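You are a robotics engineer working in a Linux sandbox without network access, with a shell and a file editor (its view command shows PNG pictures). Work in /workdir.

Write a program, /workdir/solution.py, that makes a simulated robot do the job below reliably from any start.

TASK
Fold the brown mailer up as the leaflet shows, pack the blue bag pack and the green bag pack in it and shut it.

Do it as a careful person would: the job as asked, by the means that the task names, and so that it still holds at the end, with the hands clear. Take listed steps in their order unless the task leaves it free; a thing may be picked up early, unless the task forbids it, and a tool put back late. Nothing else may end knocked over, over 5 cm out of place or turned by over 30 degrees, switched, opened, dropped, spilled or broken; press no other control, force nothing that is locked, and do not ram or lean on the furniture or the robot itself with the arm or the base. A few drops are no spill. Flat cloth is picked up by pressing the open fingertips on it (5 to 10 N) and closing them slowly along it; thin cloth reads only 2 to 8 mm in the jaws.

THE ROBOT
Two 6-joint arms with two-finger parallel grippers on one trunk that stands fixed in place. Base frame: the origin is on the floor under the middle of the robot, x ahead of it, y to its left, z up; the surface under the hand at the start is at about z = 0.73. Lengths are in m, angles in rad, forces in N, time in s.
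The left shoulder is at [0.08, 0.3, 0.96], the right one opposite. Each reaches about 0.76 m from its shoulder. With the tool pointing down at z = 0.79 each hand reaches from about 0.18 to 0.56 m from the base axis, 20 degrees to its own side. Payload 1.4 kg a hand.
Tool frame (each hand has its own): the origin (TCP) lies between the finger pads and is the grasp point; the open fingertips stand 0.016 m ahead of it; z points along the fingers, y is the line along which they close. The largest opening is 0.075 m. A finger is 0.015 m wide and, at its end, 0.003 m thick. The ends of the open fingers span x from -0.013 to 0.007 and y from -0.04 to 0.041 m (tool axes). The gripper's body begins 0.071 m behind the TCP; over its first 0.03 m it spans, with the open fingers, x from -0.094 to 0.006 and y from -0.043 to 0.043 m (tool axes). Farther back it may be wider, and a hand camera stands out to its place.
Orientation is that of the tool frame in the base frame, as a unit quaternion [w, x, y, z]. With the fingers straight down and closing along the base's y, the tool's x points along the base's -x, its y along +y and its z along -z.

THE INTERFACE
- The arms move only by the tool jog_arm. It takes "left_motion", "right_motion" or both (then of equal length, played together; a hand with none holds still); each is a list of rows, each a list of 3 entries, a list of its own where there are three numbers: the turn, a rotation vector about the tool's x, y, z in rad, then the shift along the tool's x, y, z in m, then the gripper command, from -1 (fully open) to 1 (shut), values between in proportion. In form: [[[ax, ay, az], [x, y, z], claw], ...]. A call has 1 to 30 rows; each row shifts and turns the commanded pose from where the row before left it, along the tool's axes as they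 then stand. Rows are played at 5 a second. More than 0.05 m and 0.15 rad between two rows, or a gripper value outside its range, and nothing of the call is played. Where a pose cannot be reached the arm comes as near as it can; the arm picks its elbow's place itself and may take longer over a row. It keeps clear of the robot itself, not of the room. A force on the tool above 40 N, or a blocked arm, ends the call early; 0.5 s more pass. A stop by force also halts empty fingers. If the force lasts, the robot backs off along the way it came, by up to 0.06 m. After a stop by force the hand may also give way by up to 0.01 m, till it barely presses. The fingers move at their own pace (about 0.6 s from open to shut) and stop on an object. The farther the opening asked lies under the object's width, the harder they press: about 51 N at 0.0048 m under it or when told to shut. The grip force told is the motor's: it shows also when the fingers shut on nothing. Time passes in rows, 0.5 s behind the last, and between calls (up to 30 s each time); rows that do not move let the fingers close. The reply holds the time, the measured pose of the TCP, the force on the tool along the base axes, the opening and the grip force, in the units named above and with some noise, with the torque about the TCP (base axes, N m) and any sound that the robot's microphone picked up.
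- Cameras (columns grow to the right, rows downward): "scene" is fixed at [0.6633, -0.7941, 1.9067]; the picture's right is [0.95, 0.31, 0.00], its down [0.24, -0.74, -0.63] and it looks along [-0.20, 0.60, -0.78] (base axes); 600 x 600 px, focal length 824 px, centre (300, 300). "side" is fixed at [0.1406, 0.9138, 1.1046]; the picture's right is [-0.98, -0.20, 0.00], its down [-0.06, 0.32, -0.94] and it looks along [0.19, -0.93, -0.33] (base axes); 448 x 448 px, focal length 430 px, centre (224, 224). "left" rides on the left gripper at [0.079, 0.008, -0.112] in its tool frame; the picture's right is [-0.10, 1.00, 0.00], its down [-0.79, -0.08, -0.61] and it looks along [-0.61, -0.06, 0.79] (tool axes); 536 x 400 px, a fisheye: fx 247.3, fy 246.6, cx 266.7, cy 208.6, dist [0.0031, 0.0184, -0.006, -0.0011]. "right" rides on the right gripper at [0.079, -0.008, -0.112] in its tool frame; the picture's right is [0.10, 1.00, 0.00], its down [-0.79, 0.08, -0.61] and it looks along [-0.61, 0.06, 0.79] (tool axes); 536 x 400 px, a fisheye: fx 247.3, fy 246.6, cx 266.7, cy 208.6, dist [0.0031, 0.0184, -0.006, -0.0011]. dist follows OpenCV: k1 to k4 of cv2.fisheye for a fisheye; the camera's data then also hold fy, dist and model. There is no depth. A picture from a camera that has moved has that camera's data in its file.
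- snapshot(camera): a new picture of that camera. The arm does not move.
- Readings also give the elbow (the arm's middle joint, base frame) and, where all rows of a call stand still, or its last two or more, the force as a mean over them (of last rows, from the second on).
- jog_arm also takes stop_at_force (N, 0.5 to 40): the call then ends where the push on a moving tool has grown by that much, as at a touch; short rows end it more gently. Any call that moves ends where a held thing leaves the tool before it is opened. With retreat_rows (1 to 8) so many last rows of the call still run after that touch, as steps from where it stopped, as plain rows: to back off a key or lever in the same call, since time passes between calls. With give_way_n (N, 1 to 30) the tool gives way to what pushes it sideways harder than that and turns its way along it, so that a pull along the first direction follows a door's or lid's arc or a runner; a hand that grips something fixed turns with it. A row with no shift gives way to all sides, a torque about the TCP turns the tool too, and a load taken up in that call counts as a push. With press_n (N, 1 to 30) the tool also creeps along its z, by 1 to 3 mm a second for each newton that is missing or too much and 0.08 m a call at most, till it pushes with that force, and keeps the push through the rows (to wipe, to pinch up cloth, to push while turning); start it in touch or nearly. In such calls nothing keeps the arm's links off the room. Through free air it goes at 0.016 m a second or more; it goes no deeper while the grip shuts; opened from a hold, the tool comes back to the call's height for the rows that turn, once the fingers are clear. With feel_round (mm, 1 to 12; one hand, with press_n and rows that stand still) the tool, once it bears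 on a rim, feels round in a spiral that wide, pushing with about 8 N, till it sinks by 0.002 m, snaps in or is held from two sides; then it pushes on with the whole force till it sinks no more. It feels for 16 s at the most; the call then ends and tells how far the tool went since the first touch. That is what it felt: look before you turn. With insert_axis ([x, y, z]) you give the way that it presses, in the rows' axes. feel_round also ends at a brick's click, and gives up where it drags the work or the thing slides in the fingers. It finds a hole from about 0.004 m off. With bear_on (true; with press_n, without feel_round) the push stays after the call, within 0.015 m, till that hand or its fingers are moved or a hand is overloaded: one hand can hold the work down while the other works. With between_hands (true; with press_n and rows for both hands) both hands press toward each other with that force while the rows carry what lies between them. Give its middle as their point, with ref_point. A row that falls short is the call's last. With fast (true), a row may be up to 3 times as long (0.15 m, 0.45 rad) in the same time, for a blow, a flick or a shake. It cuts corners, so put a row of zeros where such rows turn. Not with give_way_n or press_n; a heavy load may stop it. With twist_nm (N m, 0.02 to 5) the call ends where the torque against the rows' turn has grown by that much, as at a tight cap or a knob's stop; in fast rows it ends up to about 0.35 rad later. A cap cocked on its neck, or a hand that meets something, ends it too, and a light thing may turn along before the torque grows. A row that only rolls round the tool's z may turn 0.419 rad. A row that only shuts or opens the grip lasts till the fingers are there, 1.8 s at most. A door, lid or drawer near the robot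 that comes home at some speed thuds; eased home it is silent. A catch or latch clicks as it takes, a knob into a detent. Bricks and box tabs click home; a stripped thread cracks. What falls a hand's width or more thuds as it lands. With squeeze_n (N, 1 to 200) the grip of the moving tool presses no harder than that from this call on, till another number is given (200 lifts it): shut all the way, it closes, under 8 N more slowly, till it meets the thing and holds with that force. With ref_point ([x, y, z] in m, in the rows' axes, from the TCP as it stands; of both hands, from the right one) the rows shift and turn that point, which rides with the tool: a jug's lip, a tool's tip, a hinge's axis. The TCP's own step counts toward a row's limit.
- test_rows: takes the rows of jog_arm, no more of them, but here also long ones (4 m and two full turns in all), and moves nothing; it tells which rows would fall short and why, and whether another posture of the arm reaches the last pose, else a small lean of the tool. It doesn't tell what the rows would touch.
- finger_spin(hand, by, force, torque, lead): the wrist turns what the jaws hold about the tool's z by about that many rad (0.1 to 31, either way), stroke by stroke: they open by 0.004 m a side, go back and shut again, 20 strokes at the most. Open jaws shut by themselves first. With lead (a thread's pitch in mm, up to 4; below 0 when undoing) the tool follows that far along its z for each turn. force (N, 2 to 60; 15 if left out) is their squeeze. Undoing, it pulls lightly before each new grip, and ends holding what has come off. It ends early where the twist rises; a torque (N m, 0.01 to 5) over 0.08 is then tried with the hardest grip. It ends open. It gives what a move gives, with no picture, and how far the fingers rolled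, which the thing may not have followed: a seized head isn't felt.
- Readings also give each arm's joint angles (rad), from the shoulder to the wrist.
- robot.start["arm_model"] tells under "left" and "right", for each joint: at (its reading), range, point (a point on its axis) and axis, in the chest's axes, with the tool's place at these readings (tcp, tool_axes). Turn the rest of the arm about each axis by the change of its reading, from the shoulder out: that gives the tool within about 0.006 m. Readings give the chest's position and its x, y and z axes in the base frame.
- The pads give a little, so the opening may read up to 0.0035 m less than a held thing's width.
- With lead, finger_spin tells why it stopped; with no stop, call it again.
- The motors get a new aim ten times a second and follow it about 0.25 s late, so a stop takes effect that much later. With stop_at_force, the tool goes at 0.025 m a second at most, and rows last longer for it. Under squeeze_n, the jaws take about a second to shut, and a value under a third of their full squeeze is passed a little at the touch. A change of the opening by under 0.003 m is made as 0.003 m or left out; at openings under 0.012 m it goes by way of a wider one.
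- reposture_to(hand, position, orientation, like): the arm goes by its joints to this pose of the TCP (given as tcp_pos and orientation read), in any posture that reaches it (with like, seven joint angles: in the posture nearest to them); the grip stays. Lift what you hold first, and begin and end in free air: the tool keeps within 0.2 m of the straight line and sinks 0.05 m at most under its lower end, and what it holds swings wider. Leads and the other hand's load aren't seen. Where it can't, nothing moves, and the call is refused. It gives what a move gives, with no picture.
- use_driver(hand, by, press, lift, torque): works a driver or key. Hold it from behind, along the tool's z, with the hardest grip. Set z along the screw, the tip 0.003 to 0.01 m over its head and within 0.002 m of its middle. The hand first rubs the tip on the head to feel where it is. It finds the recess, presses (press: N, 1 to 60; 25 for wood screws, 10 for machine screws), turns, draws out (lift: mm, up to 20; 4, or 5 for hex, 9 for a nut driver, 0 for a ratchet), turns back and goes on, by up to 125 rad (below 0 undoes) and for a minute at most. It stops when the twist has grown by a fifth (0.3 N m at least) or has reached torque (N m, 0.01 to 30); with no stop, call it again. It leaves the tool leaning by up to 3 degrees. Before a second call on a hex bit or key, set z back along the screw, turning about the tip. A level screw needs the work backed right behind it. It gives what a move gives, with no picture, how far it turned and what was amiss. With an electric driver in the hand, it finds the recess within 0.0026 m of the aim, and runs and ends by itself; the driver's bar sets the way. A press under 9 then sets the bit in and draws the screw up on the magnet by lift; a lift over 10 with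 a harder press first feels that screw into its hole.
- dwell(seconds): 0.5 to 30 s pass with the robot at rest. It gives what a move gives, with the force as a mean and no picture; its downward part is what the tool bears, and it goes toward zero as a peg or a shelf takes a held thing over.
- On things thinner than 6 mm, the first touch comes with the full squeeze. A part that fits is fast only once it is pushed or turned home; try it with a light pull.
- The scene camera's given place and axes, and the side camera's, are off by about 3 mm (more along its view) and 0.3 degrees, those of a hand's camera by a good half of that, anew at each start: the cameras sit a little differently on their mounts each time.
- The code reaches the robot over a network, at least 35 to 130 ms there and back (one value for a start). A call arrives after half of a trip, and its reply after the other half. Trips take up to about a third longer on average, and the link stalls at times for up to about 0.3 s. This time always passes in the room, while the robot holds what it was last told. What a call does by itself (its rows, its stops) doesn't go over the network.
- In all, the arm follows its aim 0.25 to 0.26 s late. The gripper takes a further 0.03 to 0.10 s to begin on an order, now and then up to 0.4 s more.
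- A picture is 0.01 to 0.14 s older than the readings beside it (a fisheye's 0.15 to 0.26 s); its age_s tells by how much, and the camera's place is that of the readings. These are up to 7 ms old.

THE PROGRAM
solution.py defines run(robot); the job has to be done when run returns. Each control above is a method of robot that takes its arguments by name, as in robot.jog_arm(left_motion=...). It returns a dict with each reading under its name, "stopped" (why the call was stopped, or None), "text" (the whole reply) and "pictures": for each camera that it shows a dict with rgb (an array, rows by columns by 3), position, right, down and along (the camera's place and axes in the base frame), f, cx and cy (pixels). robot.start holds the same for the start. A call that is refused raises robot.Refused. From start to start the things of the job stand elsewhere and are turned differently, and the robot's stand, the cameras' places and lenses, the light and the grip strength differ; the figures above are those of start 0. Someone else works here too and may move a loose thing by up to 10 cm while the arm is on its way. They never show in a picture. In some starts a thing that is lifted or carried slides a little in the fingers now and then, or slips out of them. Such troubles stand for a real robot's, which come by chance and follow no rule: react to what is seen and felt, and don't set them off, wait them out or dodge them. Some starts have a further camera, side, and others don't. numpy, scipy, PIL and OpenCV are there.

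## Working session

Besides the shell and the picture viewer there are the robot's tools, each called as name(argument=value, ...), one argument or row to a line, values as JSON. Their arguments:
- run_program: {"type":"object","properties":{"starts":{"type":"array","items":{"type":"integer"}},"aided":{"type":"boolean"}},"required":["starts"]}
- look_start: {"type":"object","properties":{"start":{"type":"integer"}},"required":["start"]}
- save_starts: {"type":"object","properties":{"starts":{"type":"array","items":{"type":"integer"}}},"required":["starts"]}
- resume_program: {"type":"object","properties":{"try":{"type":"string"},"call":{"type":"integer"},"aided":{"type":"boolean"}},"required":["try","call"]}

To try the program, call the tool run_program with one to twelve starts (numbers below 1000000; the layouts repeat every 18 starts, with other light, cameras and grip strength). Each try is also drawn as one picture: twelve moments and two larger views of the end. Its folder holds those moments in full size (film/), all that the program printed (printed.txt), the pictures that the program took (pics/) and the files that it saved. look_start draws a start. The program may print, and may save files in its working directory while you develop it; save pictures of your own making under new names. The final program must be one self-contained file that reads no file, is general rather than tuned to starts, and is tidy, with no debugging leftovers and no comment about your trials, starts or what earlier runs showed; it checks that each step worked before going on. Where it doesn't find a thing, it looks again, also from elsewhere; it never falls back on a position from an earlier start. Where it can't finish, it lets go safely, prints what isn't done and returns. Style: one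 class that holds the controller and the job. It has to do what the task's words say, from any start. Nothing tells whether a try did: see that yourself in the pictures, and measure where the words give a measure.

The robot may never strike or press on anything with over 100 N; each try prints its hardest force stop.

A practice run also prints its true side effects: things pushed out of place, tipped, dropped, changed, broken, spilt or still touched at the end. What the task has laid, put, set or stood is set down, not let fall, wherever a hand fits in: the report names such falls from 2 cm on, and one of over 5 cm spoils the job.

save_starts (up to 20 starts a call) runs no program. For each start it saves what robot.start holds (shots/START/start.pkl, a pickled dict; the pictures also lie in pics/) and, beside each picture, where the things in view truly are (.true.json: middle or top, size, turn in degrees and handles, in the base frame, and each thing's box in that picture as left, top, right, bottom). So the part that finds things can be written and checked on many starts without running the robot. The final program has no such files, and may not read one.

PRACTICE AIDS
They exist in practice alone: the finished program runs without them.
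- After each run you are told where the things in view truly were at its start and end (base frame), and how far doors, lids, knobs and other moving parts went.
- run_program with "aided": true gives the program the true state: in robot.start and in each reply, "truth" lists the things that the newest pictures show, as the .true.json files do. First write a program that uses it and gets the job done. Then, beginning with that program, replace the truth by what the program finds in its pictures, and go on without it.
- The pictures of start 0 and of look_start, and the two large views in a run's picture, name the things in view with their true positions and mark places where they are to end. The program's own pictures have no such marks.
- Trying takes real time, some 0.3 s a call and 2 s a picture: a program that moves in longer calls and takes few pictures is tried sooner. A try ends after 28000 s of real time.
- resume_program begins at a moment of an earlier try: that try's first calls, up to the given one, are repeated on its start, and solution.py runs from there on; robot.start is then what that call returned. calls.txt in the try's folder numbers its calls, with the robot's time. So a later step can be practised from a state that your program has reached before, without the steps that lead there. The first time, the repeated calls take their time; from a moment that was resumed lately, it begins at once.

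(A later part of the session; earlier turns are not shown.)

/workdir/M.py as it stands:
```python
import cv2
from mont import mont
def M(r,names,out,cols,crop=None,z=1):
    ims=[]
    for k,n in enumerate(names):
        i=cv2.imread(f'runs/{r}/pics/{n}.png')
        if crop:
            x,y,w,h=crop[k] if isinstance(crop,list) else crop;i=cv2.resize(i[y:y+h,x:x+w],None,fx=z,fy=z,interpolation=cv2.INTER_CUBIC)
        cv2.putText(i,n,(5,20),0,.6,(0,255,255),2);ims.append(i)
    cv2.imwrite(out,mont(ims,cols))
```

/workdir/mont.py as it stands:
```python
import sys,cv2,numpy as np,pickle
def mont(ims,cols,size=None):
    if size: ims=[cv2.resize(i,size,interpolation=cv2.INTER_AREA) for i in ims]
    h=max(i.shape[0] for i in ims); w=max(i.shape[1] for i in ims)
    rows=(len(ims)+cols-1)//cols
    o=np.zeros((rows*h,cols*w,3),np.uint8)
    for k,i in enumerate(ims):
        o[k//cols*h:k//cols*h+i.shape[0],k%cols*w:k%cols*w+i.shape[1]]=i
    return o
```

View /workdir/ends_119.png

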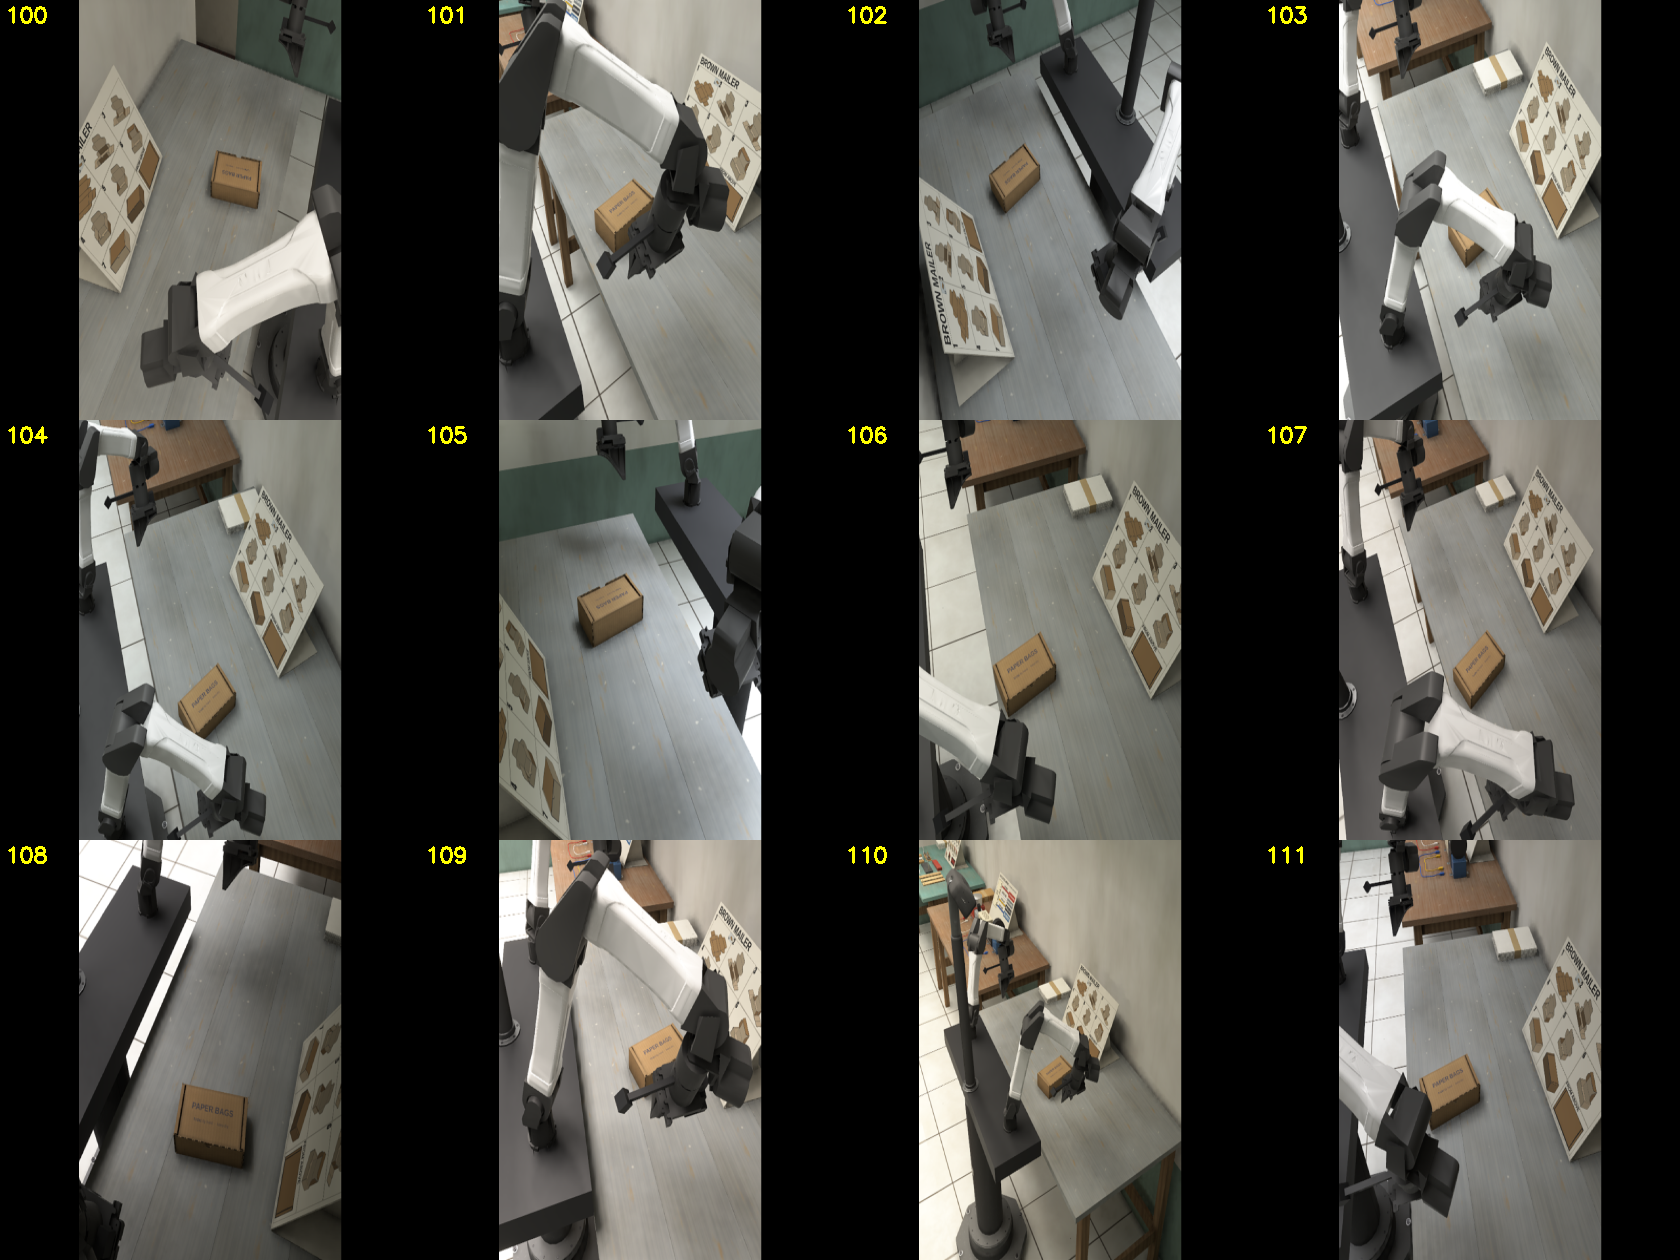

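```bash
cd /workdir && sed -n 420,700p final_solution.py
```

```text
                return rest
        raise Trouble(stop.split(';')[0])

    def lead(self, hand, angles, width, load):
        """The pose to command so that the arm comes to `angles` and bears `load` there."""
        links = self.links[hand]
        self.heading[hand] = np.clip(self.heading[hand] + (angles - self.aim[hand]) / (0.15 * DEG), -1, 1)
        p, _, points, axes = self.chain(links, angles)
        torque = np.cross(axes, p - points) @ load[:3] + axes @ load[3:]
        target = angles + self.heading[hand] * (FRICTION + self.error[hand][18:24]) + SAG + torque / STIFFNESS
        self.target[hand] = np.clip(target, links['range'][:, 0] + 0.01, links['range'][:, 1] - 0.01)
        self.aim[hand], self.width[hand], self.load[hand] = angles, float(width), load
        return self.chain(links, self.target[hand])[:2]

    def send(self, rows, options):
        """Make the call, and tell why it ended early, if it did."""
        try:
            self.take(self.robot.jog_arm(**{NAME[hand] + '_motion': rows[hand] for hand in rows}, **options))
            stop = self.reading['stopped'] or next((key for key in self.reading if 'out of reach' in key), None)
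        except self.robot.Refused as refusal:
            stop = f'a move is refused: {refusal}'
        if stop:
            for hand in NAME:
                self.rest_here(hand)
            self.adrift = set(NAME)
        return stop

    def take(self, reply):
        self.reading = reply
        self.clicks += str(reply.get('heard')).count('click')

    def wait(self, seconds):
        self.take(self.robot.dwell(seconds=seconds))

    def where(self, hand):
        """The fingertips' place in the base frame, in mm with z counted from the table, and the hand's axes."""
        p, R = self.sensed_pose(hand)
        return (p - [0, 0, TABLE]) * 1000 + R @ fingertip(), R

    def gap(self, hand, leg):
        """The step in mm from the hand to the end of a leg."""
        p, R = self.sensed_pose(hand)
        return (leg['p'] - p - R @ leg['by']) * 1000

    def distance(self, hand, leg):
        return np.linalg.norm(self.gap(hand, leg))

    def shortfall(self, hand, leg):
        """The part of that step which lies along the leg's push."""
        return self.gap(hand, leg) @ leg['load'][:3] / np.linalg.norm(leg['load'][:3])

    def insist(self, hand, leg_for, force):
        """Raise a push till the hand gets near the end of its leg, and return that push."""
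        for force in force + np.array([0, 1.2, 2.4, 3.6]):
            self.go({hand: leg_for(force)}, rest=1)
            if self.shortfall(hand, leg_for(force)) < 6:
                break
        return force

    def spot(self, point, turn, width=None, **more):
        """A leg to a place given in the base frame, in mm, with z counted from the table."""
        return self.leg(point, turn, width, place=(0, 0, 0), mirror=1, **more)

    def free(self, point, turn, width=None, **more):
        """Such a leg through free air, made joint by joint."""
        return dict(self.spot(point, turn, width, pace=35, **more), swing=True)

    def aside(self, hand, ahead=310):
        """The leg to where a hand is out of the way and its camera sees the mailer."""
        return self.free((ahead, hand * 380, 180), (0, -hand * 25, 0))

    def park(self, *hands, ahead=310):
        """Move hands aside; one whose command is in doubt after a stop gets a known one there."""
        self.go({hand: self.aside(hand, ahead) for hand in hands}, rest=3)
        for hand in self.adrift.intersection(hands):
            p, R = self.command[hand]
            with suppress(self.robot.Refused):
                self.take(self.robot.reposture_to(hand=NAME[hand], position=p.tolist(), orientation=matrix_quaternion(R),
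                                                  like=self.reading[NAME[hand] + '_joint angles']))
                self.adrift.remove(hand)

    def withdraw(self):
        """Ease off, set down a pack that is held, let go, and draw both hands back and aside."""
        hands, self.holder = sorted(NAME, key=lambda hand: hand == self.holder), None
        for hand in hands:
            tip, R = self.where(hand)
            with suppress(Trouble):
                self.go({hand: self.spot(tip, R, rows=4)})
                if self.width[hand] == 0 and self.read_width(hand) > 40:
                    self.go({hand: self.spot((*tip[:2], 5), R, pace=7)}, stop_at_force=12)
        for hand in hands:
            tip, R = self.where(hand)
            back = tip - 70 * R[:, 2] * (tip[2] < 160 or tip[1] * hand < 200)
            height = max(back[2], 150)
            legs = [self.spot(tip, R, min(self.read_width(hand) + 22, 75), rows=4),
                    self.spot(0.7 * tip + 0.3 * back, R, pace=7),
                    self.spot(back, R, 75, pace=7), self.spot((*back[:2], height), R)]
            if back[1] * hand < 150 and self.angle['back'] > 60:
                legs += [self.spot((275, back[1], height + 20), (-hand * 65, 0, -10)),
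                         self.spot((275, hand * 150, 180), (-hand * 40,))]
            for leg in legs + [self.aside(hand)]:
                with suppress(Trouble):
                    self.go({hand: leg}, squeeze_n=200)


    # ----------------------------------------------------------------------- sight

    def picture(self, camera):
        """A picture with its camera's pose, its colours as shares of brightness, and what blocks it."""
        lens = self.robot.snapshot(camera=camera)['pictures'][camera]
        rgb = cv2.GaussianBlur(lens['rgb'].astype(np.float32), (0, 0), 0.7)
        total = rgb.sum(2) + 40
        view = SimpleNamespace(lens=lens, light=total / 3, tint=rgb / total[..., None],
                               warmth=(rgb[..., 0] - rgb[..., 2]) / total,
                               origin=(np.array(lens['position']) - [0, 0, TABLE]) * 1000,
                               axes=np.array([lens['right'], lens['down'], lens['along']]).T)
        for hand, name in NAME.items():
            if name == camera:
                p, R = self.read_pose(hand)
                q = self.read_joints(hand)
                view.arm = hand, q, self.target[hand] - q, R.T @ (lens['position'] - p), R.T @ view.axes
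                view.origin, view.axes = self.camera_pose(*view.arm)
        rays = pixel_rays(view, 4)
        ground = view.origin - rays * view.origin[2] / np.minimum(rays[..., 2:], -0.01)
        bench = (np.abs(ground[..., :2] - [450, 0]) < [250, 480]).all(-1)
        clear, bench = (cv2.resize(np.float32(mask), rgb.shape[1::-1]) > 0.6
                        for mask in (~self.blocked(view.origin, rays), bench))
        view.clear = np.float32(clear & (view.light > 30))
        table = np.percentile(np.r_[view.warmth[bench & clear], 0], 25)
        view.card = np.float32(np.clip((view.warmth - table - 0.075) / 0.025, -1, 1) * view.clear)
        view.proof = np.minimum(view.card, bench)
        return view

    def camera_pose(self, hand, q, lag, offset, axes, error=None):
        e = self.error[hand] if error is None else error
        p, R = self.sensed_pose(hand, q, lag, e)
        return (p + R @ (offset + axes @ e[12:15]) - [0, 0, TABLE]) * 1000, R @ axes @ rot(e[15:18])

    def blocked(self, origin, rays):
        """Which rays from a camera meet the arms or the robot's stand."""
        balls = np.vstack([self.balls(hand, self.read_joints(hand), self.read_width(hand)) for hand in NAME]) - [*origin, 0]
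        balls.reshape(2, -1, 4)[:, -14:, 3] += 10
        x, y, z, radius = balls[np.linalg.norm(balls[:, :3], axis=1) > balls[:, 3] + 5].T
        along = np.clip(rays @ [x, y, z], 0, None)
        hidden = (x ** 2 + y ** 2 + z ** 2 - along ** 2 < (radius + 3) ** 2).any(-1)
        for height in (50, 90, 130):
            level = origin + rays * min(height - origin[2], 0) / np.minimum(rays[..., 2:], -0.01)
            hidden |= (level[..., 0] < 175) & (np.abs(level[..., 1]) < 440)
        return hidden

    @staticmethod
    def plan_view(view, grid, image):
        """An image's values at the points of a grid, less their median; NaN where they are hidden."""
        pixels = project(view, grid)
        values, hidden = sample(image, pixels), ~(sample(view.clear, pixels) > 0.5)
        values[hidden] = np.nan
        return values if hidden.all() else values - np.nanmedian(values, axis=(0, 1))

    @staticmethod
    def card_map(views, grid):
        """Summed over the views: +1 where a point shows brown card, -1 where it does not, 0 where it is hidden."""
        return sum(np.nan_to_num(sample(view.card, project(view, grid))) for view in views)

    @staticmethod
    def rims(place, angles):
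        """Points along the edges of both faces of every panel, in the base frame, and the edges' directions."""
        turn, parts = spin(place[2]), []
        for name, (R, t) in panel_poses(angles).items():
            parts += [((points @ R.T + t) @ turn.T + [*place[:2], 0], along @ (turn @ R).T) for points, along in RIMS[name]]
        return [np.vstack(part) for part in zip(*parts)]

    def find_edges(self, view, place, angles, reach):
        """Where the outline that the mailer should show against the table is really seen."""
        points, along = self.rims(place, angles)
        cover, pixels = silhouette(view, points), project(view, points)
        scale = view.lens['f'] / np.linalg.norm(view.origin - points, axis=1, keepdims=True)
        along = project(view, points + along) - pixels
        length = np.linalg.norm(along, axis=1, keepdims=True)
        index = np.tile(np.flatnonzero(length > 0.35 * scale), 2)
        normal = along[index, ::-1] / length[index] * np.repeat([(1, -1), (-1, 1)], len(index) // 2, axis=0)
        beyond = pixels[index, None] + (normal * np.maximum(3 * scale[index], 2))[:, None] * np.array([[1], [1.6], [2.2]])
        bare = ((sample(cover, beyond) < 0.5) & (sample(view.clear, beyond) > 0.5)).all(1)
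        index, normal = index[bare], normal[bare]
        apart = (pixels[index] - pixels[index, None]) @ [1, 1j] / (normal @ [1, 1j] * scale[index, 0])[:, None]
        outdone = (np.abs(apart.imag) < 3.5) & (apart.real > 0.1) & (apart.real < 10) & (normal @ normal.T > 0.7)
        index, normal = index[~outdone.any(1)], normal[~outdone.any(1)]
        if not len(index):
            return index, normal, normal, np.zeros(0, bool)
        grain, steps = np.maximum(1.2 * scale[index], 1), np.arange(-reach - 1.5, reach + 1.6, 0.5)
        lines = pixels[index, None] + (normal * grain)[:, None] * steps[:, None]
        warmth, light = sample(view.warmth, lines), sample(view.light, lines)
        drop = np.nan_to_num(warmth[:, :-4] - warmth[:, 4:]) * (light[:, 4:] > 35)
        peak = drop[:, 1:-1].argmax(1) + 1
        before, top, after = (drop[np.arange(len(peak)), peak + i] for i in (-1, 0, 1))
        offset = steps[peak + 2] + np.clip((before - after) / np.minimum(before - 2 * top + after, -1e-6) / 4, -0.5, 0.5)
        return index, pixels[index] + normal * grain * offset[:, None], normal / grain, top > 0.03

    def fit_outline(self, scene, spread, reaches):
        """Fit the variables of `scene`, which gives views, place and angles, to the edges seen.

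        Returns the variables, the share of the outline that agrees, and its length in points."""
        x = np.zeros(len(spread))
        for reach in reaches:
            views, place, angles = scene(x)
            edges = [self.find_edges(view, place, angles, reach) for view in views]
            strong = np.concatenate([edge[3] for edge in edges])

            def misses(x):
                views, place, angles = scene(x)
                points = self.rims(place, angles)[0]
                return np.concatenate([((project(view, points[index]) - seen) * normal).sum(1)
                                       for view, (index, seen, normal, _) in zip(views, edges)])

            miss, slope = jacobian(misses, x, spread)
            prior, step = 1 + reach ** 2 / 10, np.zeros(len(x))
            for _ in range(4):
                weighted = slope.T * strong / (1 + ((miss + slope @ step) / max(0.6, reach / 5)) ** 2)
                step = -np.linalg.solve(weighted @ slope + prior * np.eye(len(x)), weighted @ miss + prior * x / spread)
            x = x + step * spread
        agree = strong & (np.abs(misses(x)) < 1.5)
        return x, agree.sum() / max(len(agree), 1), len(agree)

    def fit_place(self, views, place, angles, reaches, loose=()):
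        """Refine the mailer's place, and the angles of the `loose` panels."""
        def scene(x):
            return views, place + x[:3], {**angles, **{name: angles[name] + change for name, change in zip(loose, x[3:])}}

        x, share, count = self.fit_outline(scene, np.array([10, 10, 4] + [5] * len(loose), float), reaches)
        return (*scene(x)[1:], share, count)

    @staticmethod
    def search(grid, layers, turns):
        """Best place and turn for square patterns on their maps, and its share of the top score."""
        size = len(layers[0][1])
        best = (-np.inf,)
        for turn in turns:
            matrix = cv2.getRotationMatrix2D((size // 2, size // 2), float(turn), 1)
            scores = sum(cv2.matchTemplate(np.float32(image), cv2.warpAffine(np.float32(pattern), matrix, (size, size)),
                                           cv2.TM_CCORR) for image, pattern in layers)
            _, score, _, (column, row) = cv2.minMaxLoc(scores)
            best = max(best, (score, *grid[row + size // 2, column + size // 2, :2], turn))
        return np.array(best[1:], float), best[0] / sum(np.abs(pattern).sum() for _, pattern in layers)

    def search_flat(self, views):
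        """The place at which the flat blank best covers the card seen in the views."""
        grid, patch = plan_grid(6, -150, 1050, 600), plan_grid(6, -300, 301, 300)
        card = self.card_map(views, grid)
        return self.search(grid, [(card, flat_shape(patch) * 2.0 - flat_shape(patch, 30))], range(-180, 180, 4))[0]

    def search_near(self, views):
        """The place, within a push of the known one, at which the mailer best lies on the card seen."""
        points = np.vstack([(rim_points(PANELS[name][3], inset=5)[0] @ R.T + t)[::4]
                            for name, (R, t) in panel_poses(self.angle).items()])
        shifts = plan_grid(8, -144, 145, 144).reshape(-1, 1, 3) + [*self.place[:2], 0]
        best = (-np.inf,)
        for turn in self.place[2] + np.arange(-60, 61, 5):
            cards = [self.card_map([view], shifts + points @ spin(turn).T) for view in views]
            scores = sum(np.minimum(card, 3 * card).sum(1) for card in cards)
            best = max(best, (scores.max(), *shifts[scores.argmax(), 0, :2], turn))
        return np.array(best[1:])

    def search_fold(self, views, place, angles, name, most):
        """The folds at which a panel best explains the card seen; where several do, the nearest to the known ones.

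        Only against the table does a brown pixel prove card: the room behind it may be brown too."""
        def score(folds):
            rims = self.rims(place, {**angles, **folds})[0]
            area = sum((silhouette(view, rims) * view.proof).sum() *
                       (np.linalg.norm(view.origin - rims[0]) / view.lens['f']) ** 2 for view in views)
            return area - 12 * min(abs(folds[name] - angles[name]), 27)

        if name[0] == 'outer':
            return max((side_folds(name[1], state) for state in SIDE_STATES), key=score)
        return max(({name: angle} for angle in (angles[name], *range(0, most + 4, 8))), key=score)

    def search_pack(self, name, view, near=None, top=17, half=27.5):
        """A pack's place and how well it matches: a coloured band between two white ends."""
        if near is None:
            step, grid, turns = 4, plan_grid(4, 80, 850, 680, top - 4), range(0, 180, 6)
        else:
            step, turns = 1.5, near[2] + np.arange(-20, 21, 2)
```

```bash
cd /workdir && ls runs/119_start107/pics | grep png | tr '\n' ' ' | head -c 3000; echo; awk '{print $1,$2,$4,$5,$6,$7,$8}' runs/119_start107/calls.txt | grep -v -E "(jog_arm|snapshot) *$" | head -20; cat src/9_tail.py
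```

```text
000_left.png 000_right.png 000_scene.png 000_side.png 002_scene.png 004_left.png 007_left.png 010_left.png 012_left.png 015_right.png 017_right.png 020_right.png 022_right.png 023_scene.png 025_left.png 028_left.png 030_left.png 037_left.png 039_right.png 042_right.png 044_right.png 051_right.png 053_scene.png 058_scene.png 063_scene.png 065_left.png 068_left.png 071_left.png 073_left.png 076_left.png 078_left.png 081_left.png 083_left.png 086_right.png 088_right.png 092_right.png 094_right.png 096_right.png 099_right.png 101_right.png 104_right.png 105_scene.png 107_scene.png 138_scene.png 139_left.png 140_right.png 142_scene.png 147_scene.png 174_scene.png 175_left.png 176_right.png 190_scene.png 191_left.png 198_scene.png 199_left.png 212_scene.png 213_left.png 214_right.png 221_scene.png 222_left.png 229_scene.png 230_left.png 237_scene.png 238_left.png 242_scene.png 243_left.png 244_right.png 251_scene.png 252_right.png 259_scene.png 260_right.png 267_scene.png 268_right.png 273_scene.png 274_right.png 286_scene.png 287_right.png 291_scene.png 292_left.png 293_right.png 300_scene.png 301_left.png 313_scene.png 314_left.png 318_scene.png 319_left.png 320_right.png 328_scene.png 329_left.png 330_right.png 332_left.png 334_left.png 342_left.png 345_scene.png 346_left.png 347_right.png 355_scene.png 356_left.png 357_right.png 365_scene.png 366_left.png 367_right.png 369_right.png 371_right.png 379_right.png 382_scene.png 383_left.png 384_right.png 391_scene.png 392_left.png 400_scene.png 401_left.png 405_scene.png 406_left.png 407_right.png 414_scene.png 415_right.png 423_scene.png 424_right.png 430_scene.png 431_left.png 432_right.png 443_scene.png 444_left.png 445_right.png 452_scene.png 453_left.png 454_right.png 465_scene.png 466_left.png 467_right.png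 472_scene.png 473_left.png 474_right.png 
113 236.5 reposture_to    
114 237.2 reposture_to    
142 301.5 dwell    
156 360.8 dwell    
164 403.0 dwell    
175 463.7 dwell    
193 528.9 dwell    
200 572.6 dwell    
221 638.2 dwell    
228 682.1 dwell    
361 984.8 dwell    
384 1051.1 dwell    
403 1110.9 dwell    
413 1142.7 dwell    
426 1180.2 dwell    
433 1214.2 dwell    

    # --------------------------------------------------------------------- the job

    def persist(self, step, *arguments):
        """Do a step; where it goes wrong, let go, look again and repeat it."""
        for self.attempt in range(ATTEMPTS):
            try:
                return step(*arguments)
            except Trouble as trouble:
                print(f'Setback: {trouble}.')
                self.withdraw()
                if self.attempt == ATTEMPTS - 1:
                    raise
                if self.depth:
                    self.look()

    def fold(self, expected, margin, step, *arguments, whole=False):
        """Repeat a step till its panels are seen within `margin` degrees of the expected folds.

        Where the eye cannot tell enough, `whole` also asks that the step has passed all its own checks."""
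        self.clicks = 0
        for self.attempt in range(ATTEMPTS):
            passed = not whole
            try:
                step(*arguments)
                self.angle.update(expected)
                passed = True
            except Trouble as trouble:
                print(f'Setback: {trouble}.')
                self.withdraw()
            self.look(expected)
            if passed and all(self.angle[name] > angle - margin for name, angle in expected.items()):
                self.mark(step.__name__ + ''.join(map(str, arguments)))
                return
        raise Trouble('a panel does not stay folded')

    def lay_out(self):
        self.persist(self.survey)
        self.persist(self.move_pack_aside, 'blue', LEFT)
        self.persist(self.move_pack_aside, 'green', RIGHT)
        self.persist(self.align_blank)
        self.persist(self.calibrate_arms, SURVEY_TURNS)
        self.mark('ready')

    def raise_walls(self):
        self.fold({'front': 48}, 23, self.start_front_wall)
        self.fold({'back': 40}, 15, self.start_back_wall)
        self.loose = ('back',)
        self.persist(self.stand_front_wall)
        self.fold({'back': 82}, 14, self.stand_back_wall)

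    def fold_ears(self):
        for hand in (LEFT, RIGHT):
            self.fold({('front ear', hand): 88}, 38, self.fold_ear, hand, -1)
            self.fold({('back ear', hand): 88}, 38, self.fold_ear, hand, 1)

    def roll_sides(self):
        for hand in (RIGHT, LEFT):
            self.fold({('outer', hand): 90}, 18, self.roll_side, hand, whole=True)
            self.angle.update(side_folds(hand, SEATED))
        self.angle.update(front=90, back=89)
        self.loose = ('lid',)

    def pack(self):
        self.persist(self.stow_pack, 'blue', 0)
        self.mark('blue')
        self.persist(self.stow_pack, 'green', 1)
        self.mark('green')

    def fold_flaps(self):
        for hand in (LEFT, RIGHT):
            self.fold({('wing', hand): 103}, 15, self.fold_wing, hand)
        self.fold({'tuck': 54}, 19, self.crease_tuck, whole=True)
        self.angle['tuck'] = np.clip(self.angle['tuck'], 52, 56)

    def shut(self):
        self.fold({'lid': 38, 'tuck': 54}, 16, self.crease_lid)
        self.fold({'lid': 88, 'tuck': 92}, 14, self.tuck_lid)
        self.fold({'lid': 91, 'tuck': 89, ('wing', LEFT): 98, ('wing', RIGHT): 98}, 6, self.press_lid)

    def work(self):
        stages = [('lay the work out', self.lay_out), ('raise the front and back walls', self.raise_walls),
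                  ('fold the ears in', self.fold_ears), ('roll the side walls over', self.roll_sides),
                  ('put the packs in', self.pack), ('fold the wings and the tuck flap', self.fold_flaps),
                  ('shut the lid', self.shut)]
        for index, (_, stage) in enumerate(stages):
            try:
                stage()
            except Trouble as trouble:
                self.withdraw()
                print(f'Stopped, because {trouble}. Not done: ' + '; '.join(text for text, _ in stages[index:]) + '.')
                return
        print('The mailer is folded, packed and shut.')


def run(robot):
    MailerJob(robot).work()
```

```bash
cd /workdir && sed -n '38,64p;108,146p' runs/119_start107/calls.txt | tr '\n' ';'; python - <<'E'
from M import M
M('119_start107',['023_scene','044_right','051_right','053_scene','105_scene','107_scene','138_scene','142_scene'],'slip107.png',4)
M('119_start105',[],'x.png',4) if 0 else None
E
grep -n "def align_blank" -A45 final_solution.py; grep -n "def drag" -A45 final_solution.py; grep -n "not in the jaws" -B25 -A5 final_solution.py | head -80
```

```text
38 72.6 s jog_arm;39 77.6 s jog_arm;40 80.8 s jog_arm;41 80.8 s snapshot;42 83.1 s jog_arm;43 83.2 s snapshot;44 86.2 s jog_arm;45 92.7 s jog_arm;46 96.4 s jog_arm;47 96.5 s snapshot;48 99.6 s jog_arm;49 106.2 s jog_arm;50 109.8 s jog_arm;51 109.8 s snapshot;52 113.7 s jog_arm;53 113.7 s snapshot;54 117.7 s jog_arm;55 117.8 s snapshot;56 124.5 s jog_arm;57 124.6 s snapshot;58 128.5 s jog_arm;59 128.5 s snapshot;60 131.8 s jog_arm;61 131.9 s snapshot;62 137.1 s jog_arm;63 137.1 s snapshot;64 140.7 s jog_arm;108 228.4 s jog_arm;109 230.6 s jog_arm;110 232.0 s jog_arm;111 234.3 s jog_arm;112 235.7 s jog_arm;113 236.5 s reposture_to;114 237.2 s reposture_to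;115 237.3 s snapshot;116 237.4 s snapshot;117 237.5 s snapshot;118 239.5 s jog_arm;119 239.6 s snapshot;120 244.3 s jog_arm;121 250.8 s jog_arm;122 252.8 s jog_arm;123 252.9 s snapshot;124 258.6 s jog_arm;125 260.6 s jog_arm;126 261.9 s jog_arm;127 263.5 s jog_arm;128 265.1 s jog_arm;129 266.4 s jog_arm;130 268.8 s jog_arm;131 270.8 s jog_arm;132 272.1 s jog_arm;133 273.7 s jog_arm;134 275.8 s jog_arm;135 277.2 s jog_arm;136 278.9 s jog_arm;137 280.3 s jog_arm;138 283.1 s jog_arm;139 284.2 s jog_arm;140 289.0 s jog_arm;141 293.0 s jog_arm;142 301.5 s dwell;143 304.3 s jog_arm;144 307.5 s jog_arm;145 309.5 s jog_arm;146 312.7 s jog_arm;856:    def align_blank(self):
857-        """Bring the blank before the robot, its lid ahead and to one side."""
858-        self.park(LEFT, RIGHT)
859-        self.find_blank()
860-        side = LEFT if wrap(self.place[2]) > 0 else RIGHT
861-        goal = np.array([self.depth, -side * 40, side * 62])
862-        outline = self.rims(np.zeros(3), self.angle)[0]
863-        for _ in range(16):
864-            turn = wrap(goal[2] - self.place[2])
865-            if abs(turn) < 5 and np.abs(goal - self.place)[:2].max() < 18:
866-                self.mirror = side
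867-                return
868-            heading = self.place[2] + np.clip(turn, -35, 35)
869-            shift = goal[:2] + spin(goal[2])[:2] @ BLANK_MIDDLE - self.blank_middle()
870-            x, y = self.blank_middle() + np.clip(shift, -70, 70) - spin(heading)[:2] @ BLANK_MIDDLE
871-            x = min(x, max(self.limit, self.depth + 225) - (outline @ spin(heading)[0]).max())
872-            self.drag_blank((x, y, heading))
873-            self.find_blank()
874-        raise Trouble('the mailer cannot be brought before the robot')
875-
876-    # ----------------------------------------------------------------------- packs
877-
878-    def find_pack(self, name, hand):
879-        """Search the table for a pack, first on one hand's side, and return its place."""
880-        views, height = [], 200 + self.angle['back'] / 2
881-        for side, x, y in ((hand, 420, 350), (hand, 290, 400), (hand, 450, 170), (-hand, 420, 350), (-hand, 290, 400)):
882-            self.go({side: self.free((x, side * y, height), (0, 0, -8), 75), -side: self.aside(-side)}, rest=3)
883-            for camera in (NAME[side], 'scene'):
884-                views.append(self.picture(camera))
885-                place, score = self.search_pack(name, views[-1])
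886-                if score > 0.62:
887-                    return place
888-        place, score = max((self.search_pack(name, view, top=45, half=12) for view in views), key=lambda found: found[1])
889-        if score > 0.5:
890-            self.topple_pack(place)
891-        raise Trouble(f'the {name} pack is not found lying flat')
892-
893-    def topple_pack(self, place):
894-        """Lay a pack that stands on its edge flat again, toward the middle of the table."""
895-        hand, top, across = LEFT if place[1] > 0 else RIGHT, np.r_[place[:2], 40], spin(place[2])[:, 1]
896-        across *= np.sign(across[:2] @ ((self.depth, hand * 300) - place[:2]))
897-        turn = self.pack_grasp(hand, place)[1]
898-        self.go({hand: self.free(top - 40 * across + [0, 0, 50], turn, 0), -hand: self.aside(-hand)})
899-        self.go({hand: [self.spot(top - 40 * across, turn), self.spot(top + 25 * across, turn, pace=6),
900-                        self.spot(top + 25 * across + [0, 0, 50], turn)]})
901-
834:    def drag_blank(self, goal):
835-        """Press the blank with both hands and slide it toward `goal`."""
836-        grid = plan_grid(10, -110, 270, 210).reshape(-1, 3)
837-        grid = grid[flat_shape(grid, -22)]
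838-        places = np.linspace(self.place, goal, 13)
839-        halfway = grid @ spin(places[6, 2]).T + [*places[6, :2], 0]
840-        middle = halfway.mean(0)
841-        hover, stroke = {}, {}
842-        for hand in NAME:
843-            point = grid[np.argmin(np.hypot(1.5 * (halfway[:, 0] - self.depth - 10),
844-                                            halfway[:, 1] - middle[1] - hand * 170))]
845-            path = [spin(place[2]) @ point + [*place[:2], 3] for place in places]
846-            turn, press = (-hand * 65, 0, -25), np.array([0, 0, -8.0])
847-            hover[hand] = self.free(path[0] + [0, 0, 40], turn, 0)
848-            stroke[hand] = ([self.spot(path[0], turn, rows=5), self.spot(path[0], turn, push=press, rows=3)] +
849-                            [self.spot(b, turn, push=press + 4.5 * (b - a) / (np.linalg.norm(b - a) + 0.3), rows=1)
850-                             for a, b in zip(path, path[1:])] +
851-                            [self.spot(path[-1], turn, push=press, rows=2), self.spot(path[-1], turn, rows=2),
852-                             self.spot(path[-1] + [0, 0, 40], turn, rows=3), self.aside(hand)])
853-        self.go(hover)
854-        self.go(stroke)
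855-
856-    def align_blank(self):
857-        """Bring the blank before the robot, its lid ahead and to one side."""
858-        self.park(LEFT, RIGHT)
859-        self.find_blank()
860-        side = LEFT if wrap(self.place[2]) > 0 else RIGHT
861-        goal = np.array([self.depth, -side * 40, side * 62])
862-        outline = self.rims(np.zeros(3), self.angle)[0]
863-        for _ in range(16):
864-            turn = wrap(goal[2] - self.place[2])
865-            if abs(turn) < 5 and np.abs(goal - self.place)[:2].max() < 18:
866-                self.mirror = side
867-                return
868-            heading = self.place[2] + np.clip(turn, -35, 35)
869-            shift = goal[:2] + spin(goal[2])[:2] @ BLANK_MIDDLE - self.blank_middle()
870-            x, y = self.blank_middle() + np.clip(shift, -70, 70) - spin(heading)[:2] @ BLANK_MIDDLE
871-            x = min(x, max(self.limit, self.depth + 225) - (outline @ spin(heading)[0]).max())
872-            self.drag_blank((x, y, heading))
873-            self.find_blank()
874-        raise Trouble('the mailer cannot be brought before the robot')
875-
876-    # ----------------------------------------------------------------------- packs
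877-
878-    def find_pack(self, name, hand):
879-        """Search the table for a pack, first on one hand's side, and return its place."""
963-            point, turn, _ = self.grip_pack(name, hand, place)
964-            final = (0, 0, turn[2])
965-            self.go({hand: [self.spot(point + [0, 0, 15], turn), self.spot(goal + [0, 0, 15], final),
966-                            self.spot(goal + [0, 0, 4], final, pace=7)]}, rest=1)
967-            self.go({hand: [self.spot(goal + [0, 0, 4], final, 75, rows=4), self.spot(goal + [0, 0, 70], final)]},
968-                    rest=3, squeeze_n=200)
969-            place, score = self.search_pack(name, self.picture(NAME[hand]), goal * [1, 1, 0])
970-            if score < 0.58:
971-                place = self.find_pack(name, hand)
972-        raise Trouble(f'the {name} pack cannot be moved aside')
973-
974-    # -------------------------------------------------------- front and back walls
975-
976-    def on_wall(self, crease, along, radius, slope, lean, width=0, press=0, moment=0, bend=0, **more):
977-        """Jaws on a wall whose crease lies at X = crease and which rises at `slope` from -X, or on its ear, bent by `bend`.
978-
979-        `press` keeps the crease on the table while `moment` bends the wall over the base."""
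980-        up = np.array([-np.cos(slope * DEG), 0, np.sin(slope * DEG)])
981-        ear = rot(up * bend * DEG)
982-        through = (crease - np.sign(crease) * 1000 * moment / max(press, 1), np.clip(along, -75, 75), 0)
983-        return self.leg((crease, 90, 1.5) + radius * up + (along - 90) * ear[:, 1], ear @ attitude(-90, 90 - slope, -lean),
984-                        width, push=(0, 0, -press), at=through, **more)
985-
986-    def check_grip(self, hand, what):
987-        if not 1 < self.read_width(hand) < 9:
988:            raise Trouble(f'the {what} is not in the jaws')
989-
990-    def take_front_wall(self, hand, along):
991-        def jaws(radius, width, **more):
992-            return self.on_wall(-54, along + (radius - 32) * np.tan(30 * DEG), radius,
993-                                self.angle['front'], 30, width, **more)
--
1248-                self.nudge_back_wall(hand)
1249-        if self.angle['outer', hand] > 72:
1250-            self.go({hand: [dict(finger(150, 130, 0, -36, 38), swing=True), finger(72, 90, 0, -36, 38)]})
1251-            return self.seat_side(hand)
1252-        if self.angle['top', hand] + self.angle['inner', hand] > 60 and self.angle['outer', hand] > 30:
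1253-            self.go({hand: [dict(finger(150, 130, -62, -10, 66), swing=True), finger(150, 85, -62, -10, 66)] +
1254-                           [astride(angle) for angle in (35, 50, 65, 78, 90)], -hand: self.front_grip(lean=LEAN)})
1255-        else:
1256-            self.go({-hand: [self.front_grip(0, 2), self.front_grip(9, 2)],
1257-                     hand: [dict(finger(260, 70, -45, 0, 0), swing=True), finger(245, 12, -45, 0, 0)]})
1258-            self.go({hand: lift(6, 0, pace=10)})
1259-            self.go({-hand: self.front_grip(lean=LEAN), hand: lift(14, rows=4)})
1260-            self.go({hand: [lift(angle) for angle in (25, 35, 45, 55, 67, 80, 92)] + [over(20)]})
1261-            self.go({hand: [over(angle, pace=10) for angle in (35, 50, 65, 80, 95)]})
1262-        self.go({hand: [over(angle, pace=10) for angle in (110, 125, 140, 155, 170)]})
1263-        self.seat_side(hand)
1264-
1265-    def seat_side(self, hand):
1266-        """Squeeze the rolled side flat low down, then stroke it downward till its two tabs click."""
1267-        def jaws(height, width, press=0, **more):
1268-            return self.leg((-10, 96, height), (0, 0, -36), width, fingertip(1, max(width, 10)), (0, 0, -press), **more)
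1269-
1270-        self.go({hand: [jaws(28, 38, rows=4), jaws(16, 38, rows=6), jaws(18, 0, rows=7)],
1271-                 -hand: self.front_grip(lean=LEAN)}, squeeze_n=200)
1272-        if not 5 < self.read_width(hand) < 17:
1273:            raise Trouble('the rolled side is not in the jaws')
1274-        stroke, squeeze = [jaws(18, 0, rows=2), jaws(10, 0, 15.5, rows=8), jaws(10, 0, 15.5, rows=2)], 8
1275-        for lean in LEAN + np.array([0, 1, -1, 2, 0]):
1276-            with suppress(Trouble):
1277-                self.go({hand: stroke}, squeeze_n=squeeze)
1278-            self.go({hand: jaws(14, 0, rows=4), -hand: self.front_grip(lean=lean * (self.clicks < 2))})
--
1378-        """Sweep a wing forward with one finger, then squeeze it toward the lid with the other behind.
1379-
1380-        The lid gives way to the push, so the finger's arc is centred ahead of it at first."""
1381-        def finger(y, ahead, width, force=(0, 0), turn=None, **more):
1382-            point = self.panel_point('lid', (165, y, ahead))
1383-            return self.leg(point, (turn or heel, 0, 43), width, fingertip(1, width), push=(*force, 0), **more)
1384-
1385-        def comfort(turn):
1386-            corners = (190, -25, 65), (125, -25, 65), (115, 37, 65), (45, 5, 0), (170, 40, 65)
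1387-            return min(0.1, *(self.slack(hand, self.posture(hand, finger(*corner, turn=turn))) for corner in corners))
1388-
1389-        def sweep(angle, force=0, clear=3, **more):
1390-            c, s, radius = np.cos(angle * DEG), np.sin(angle * DEG), np.interp(angle, (60, 90), (43, 40))
1391-            ahead = radius * s - clear * c + np.interp(angle, (0, 25, 55, 90), (0, 10, 8, 0))
1392-            width = np.clip(ahead + np.interp(angle, (100, 135), (25, 6)), 14, 70) if angle > 90 else 65
1393-            return finger(82 + radius * c + clear * s, ahead, width, (-force * c, -force * s), **more)
```

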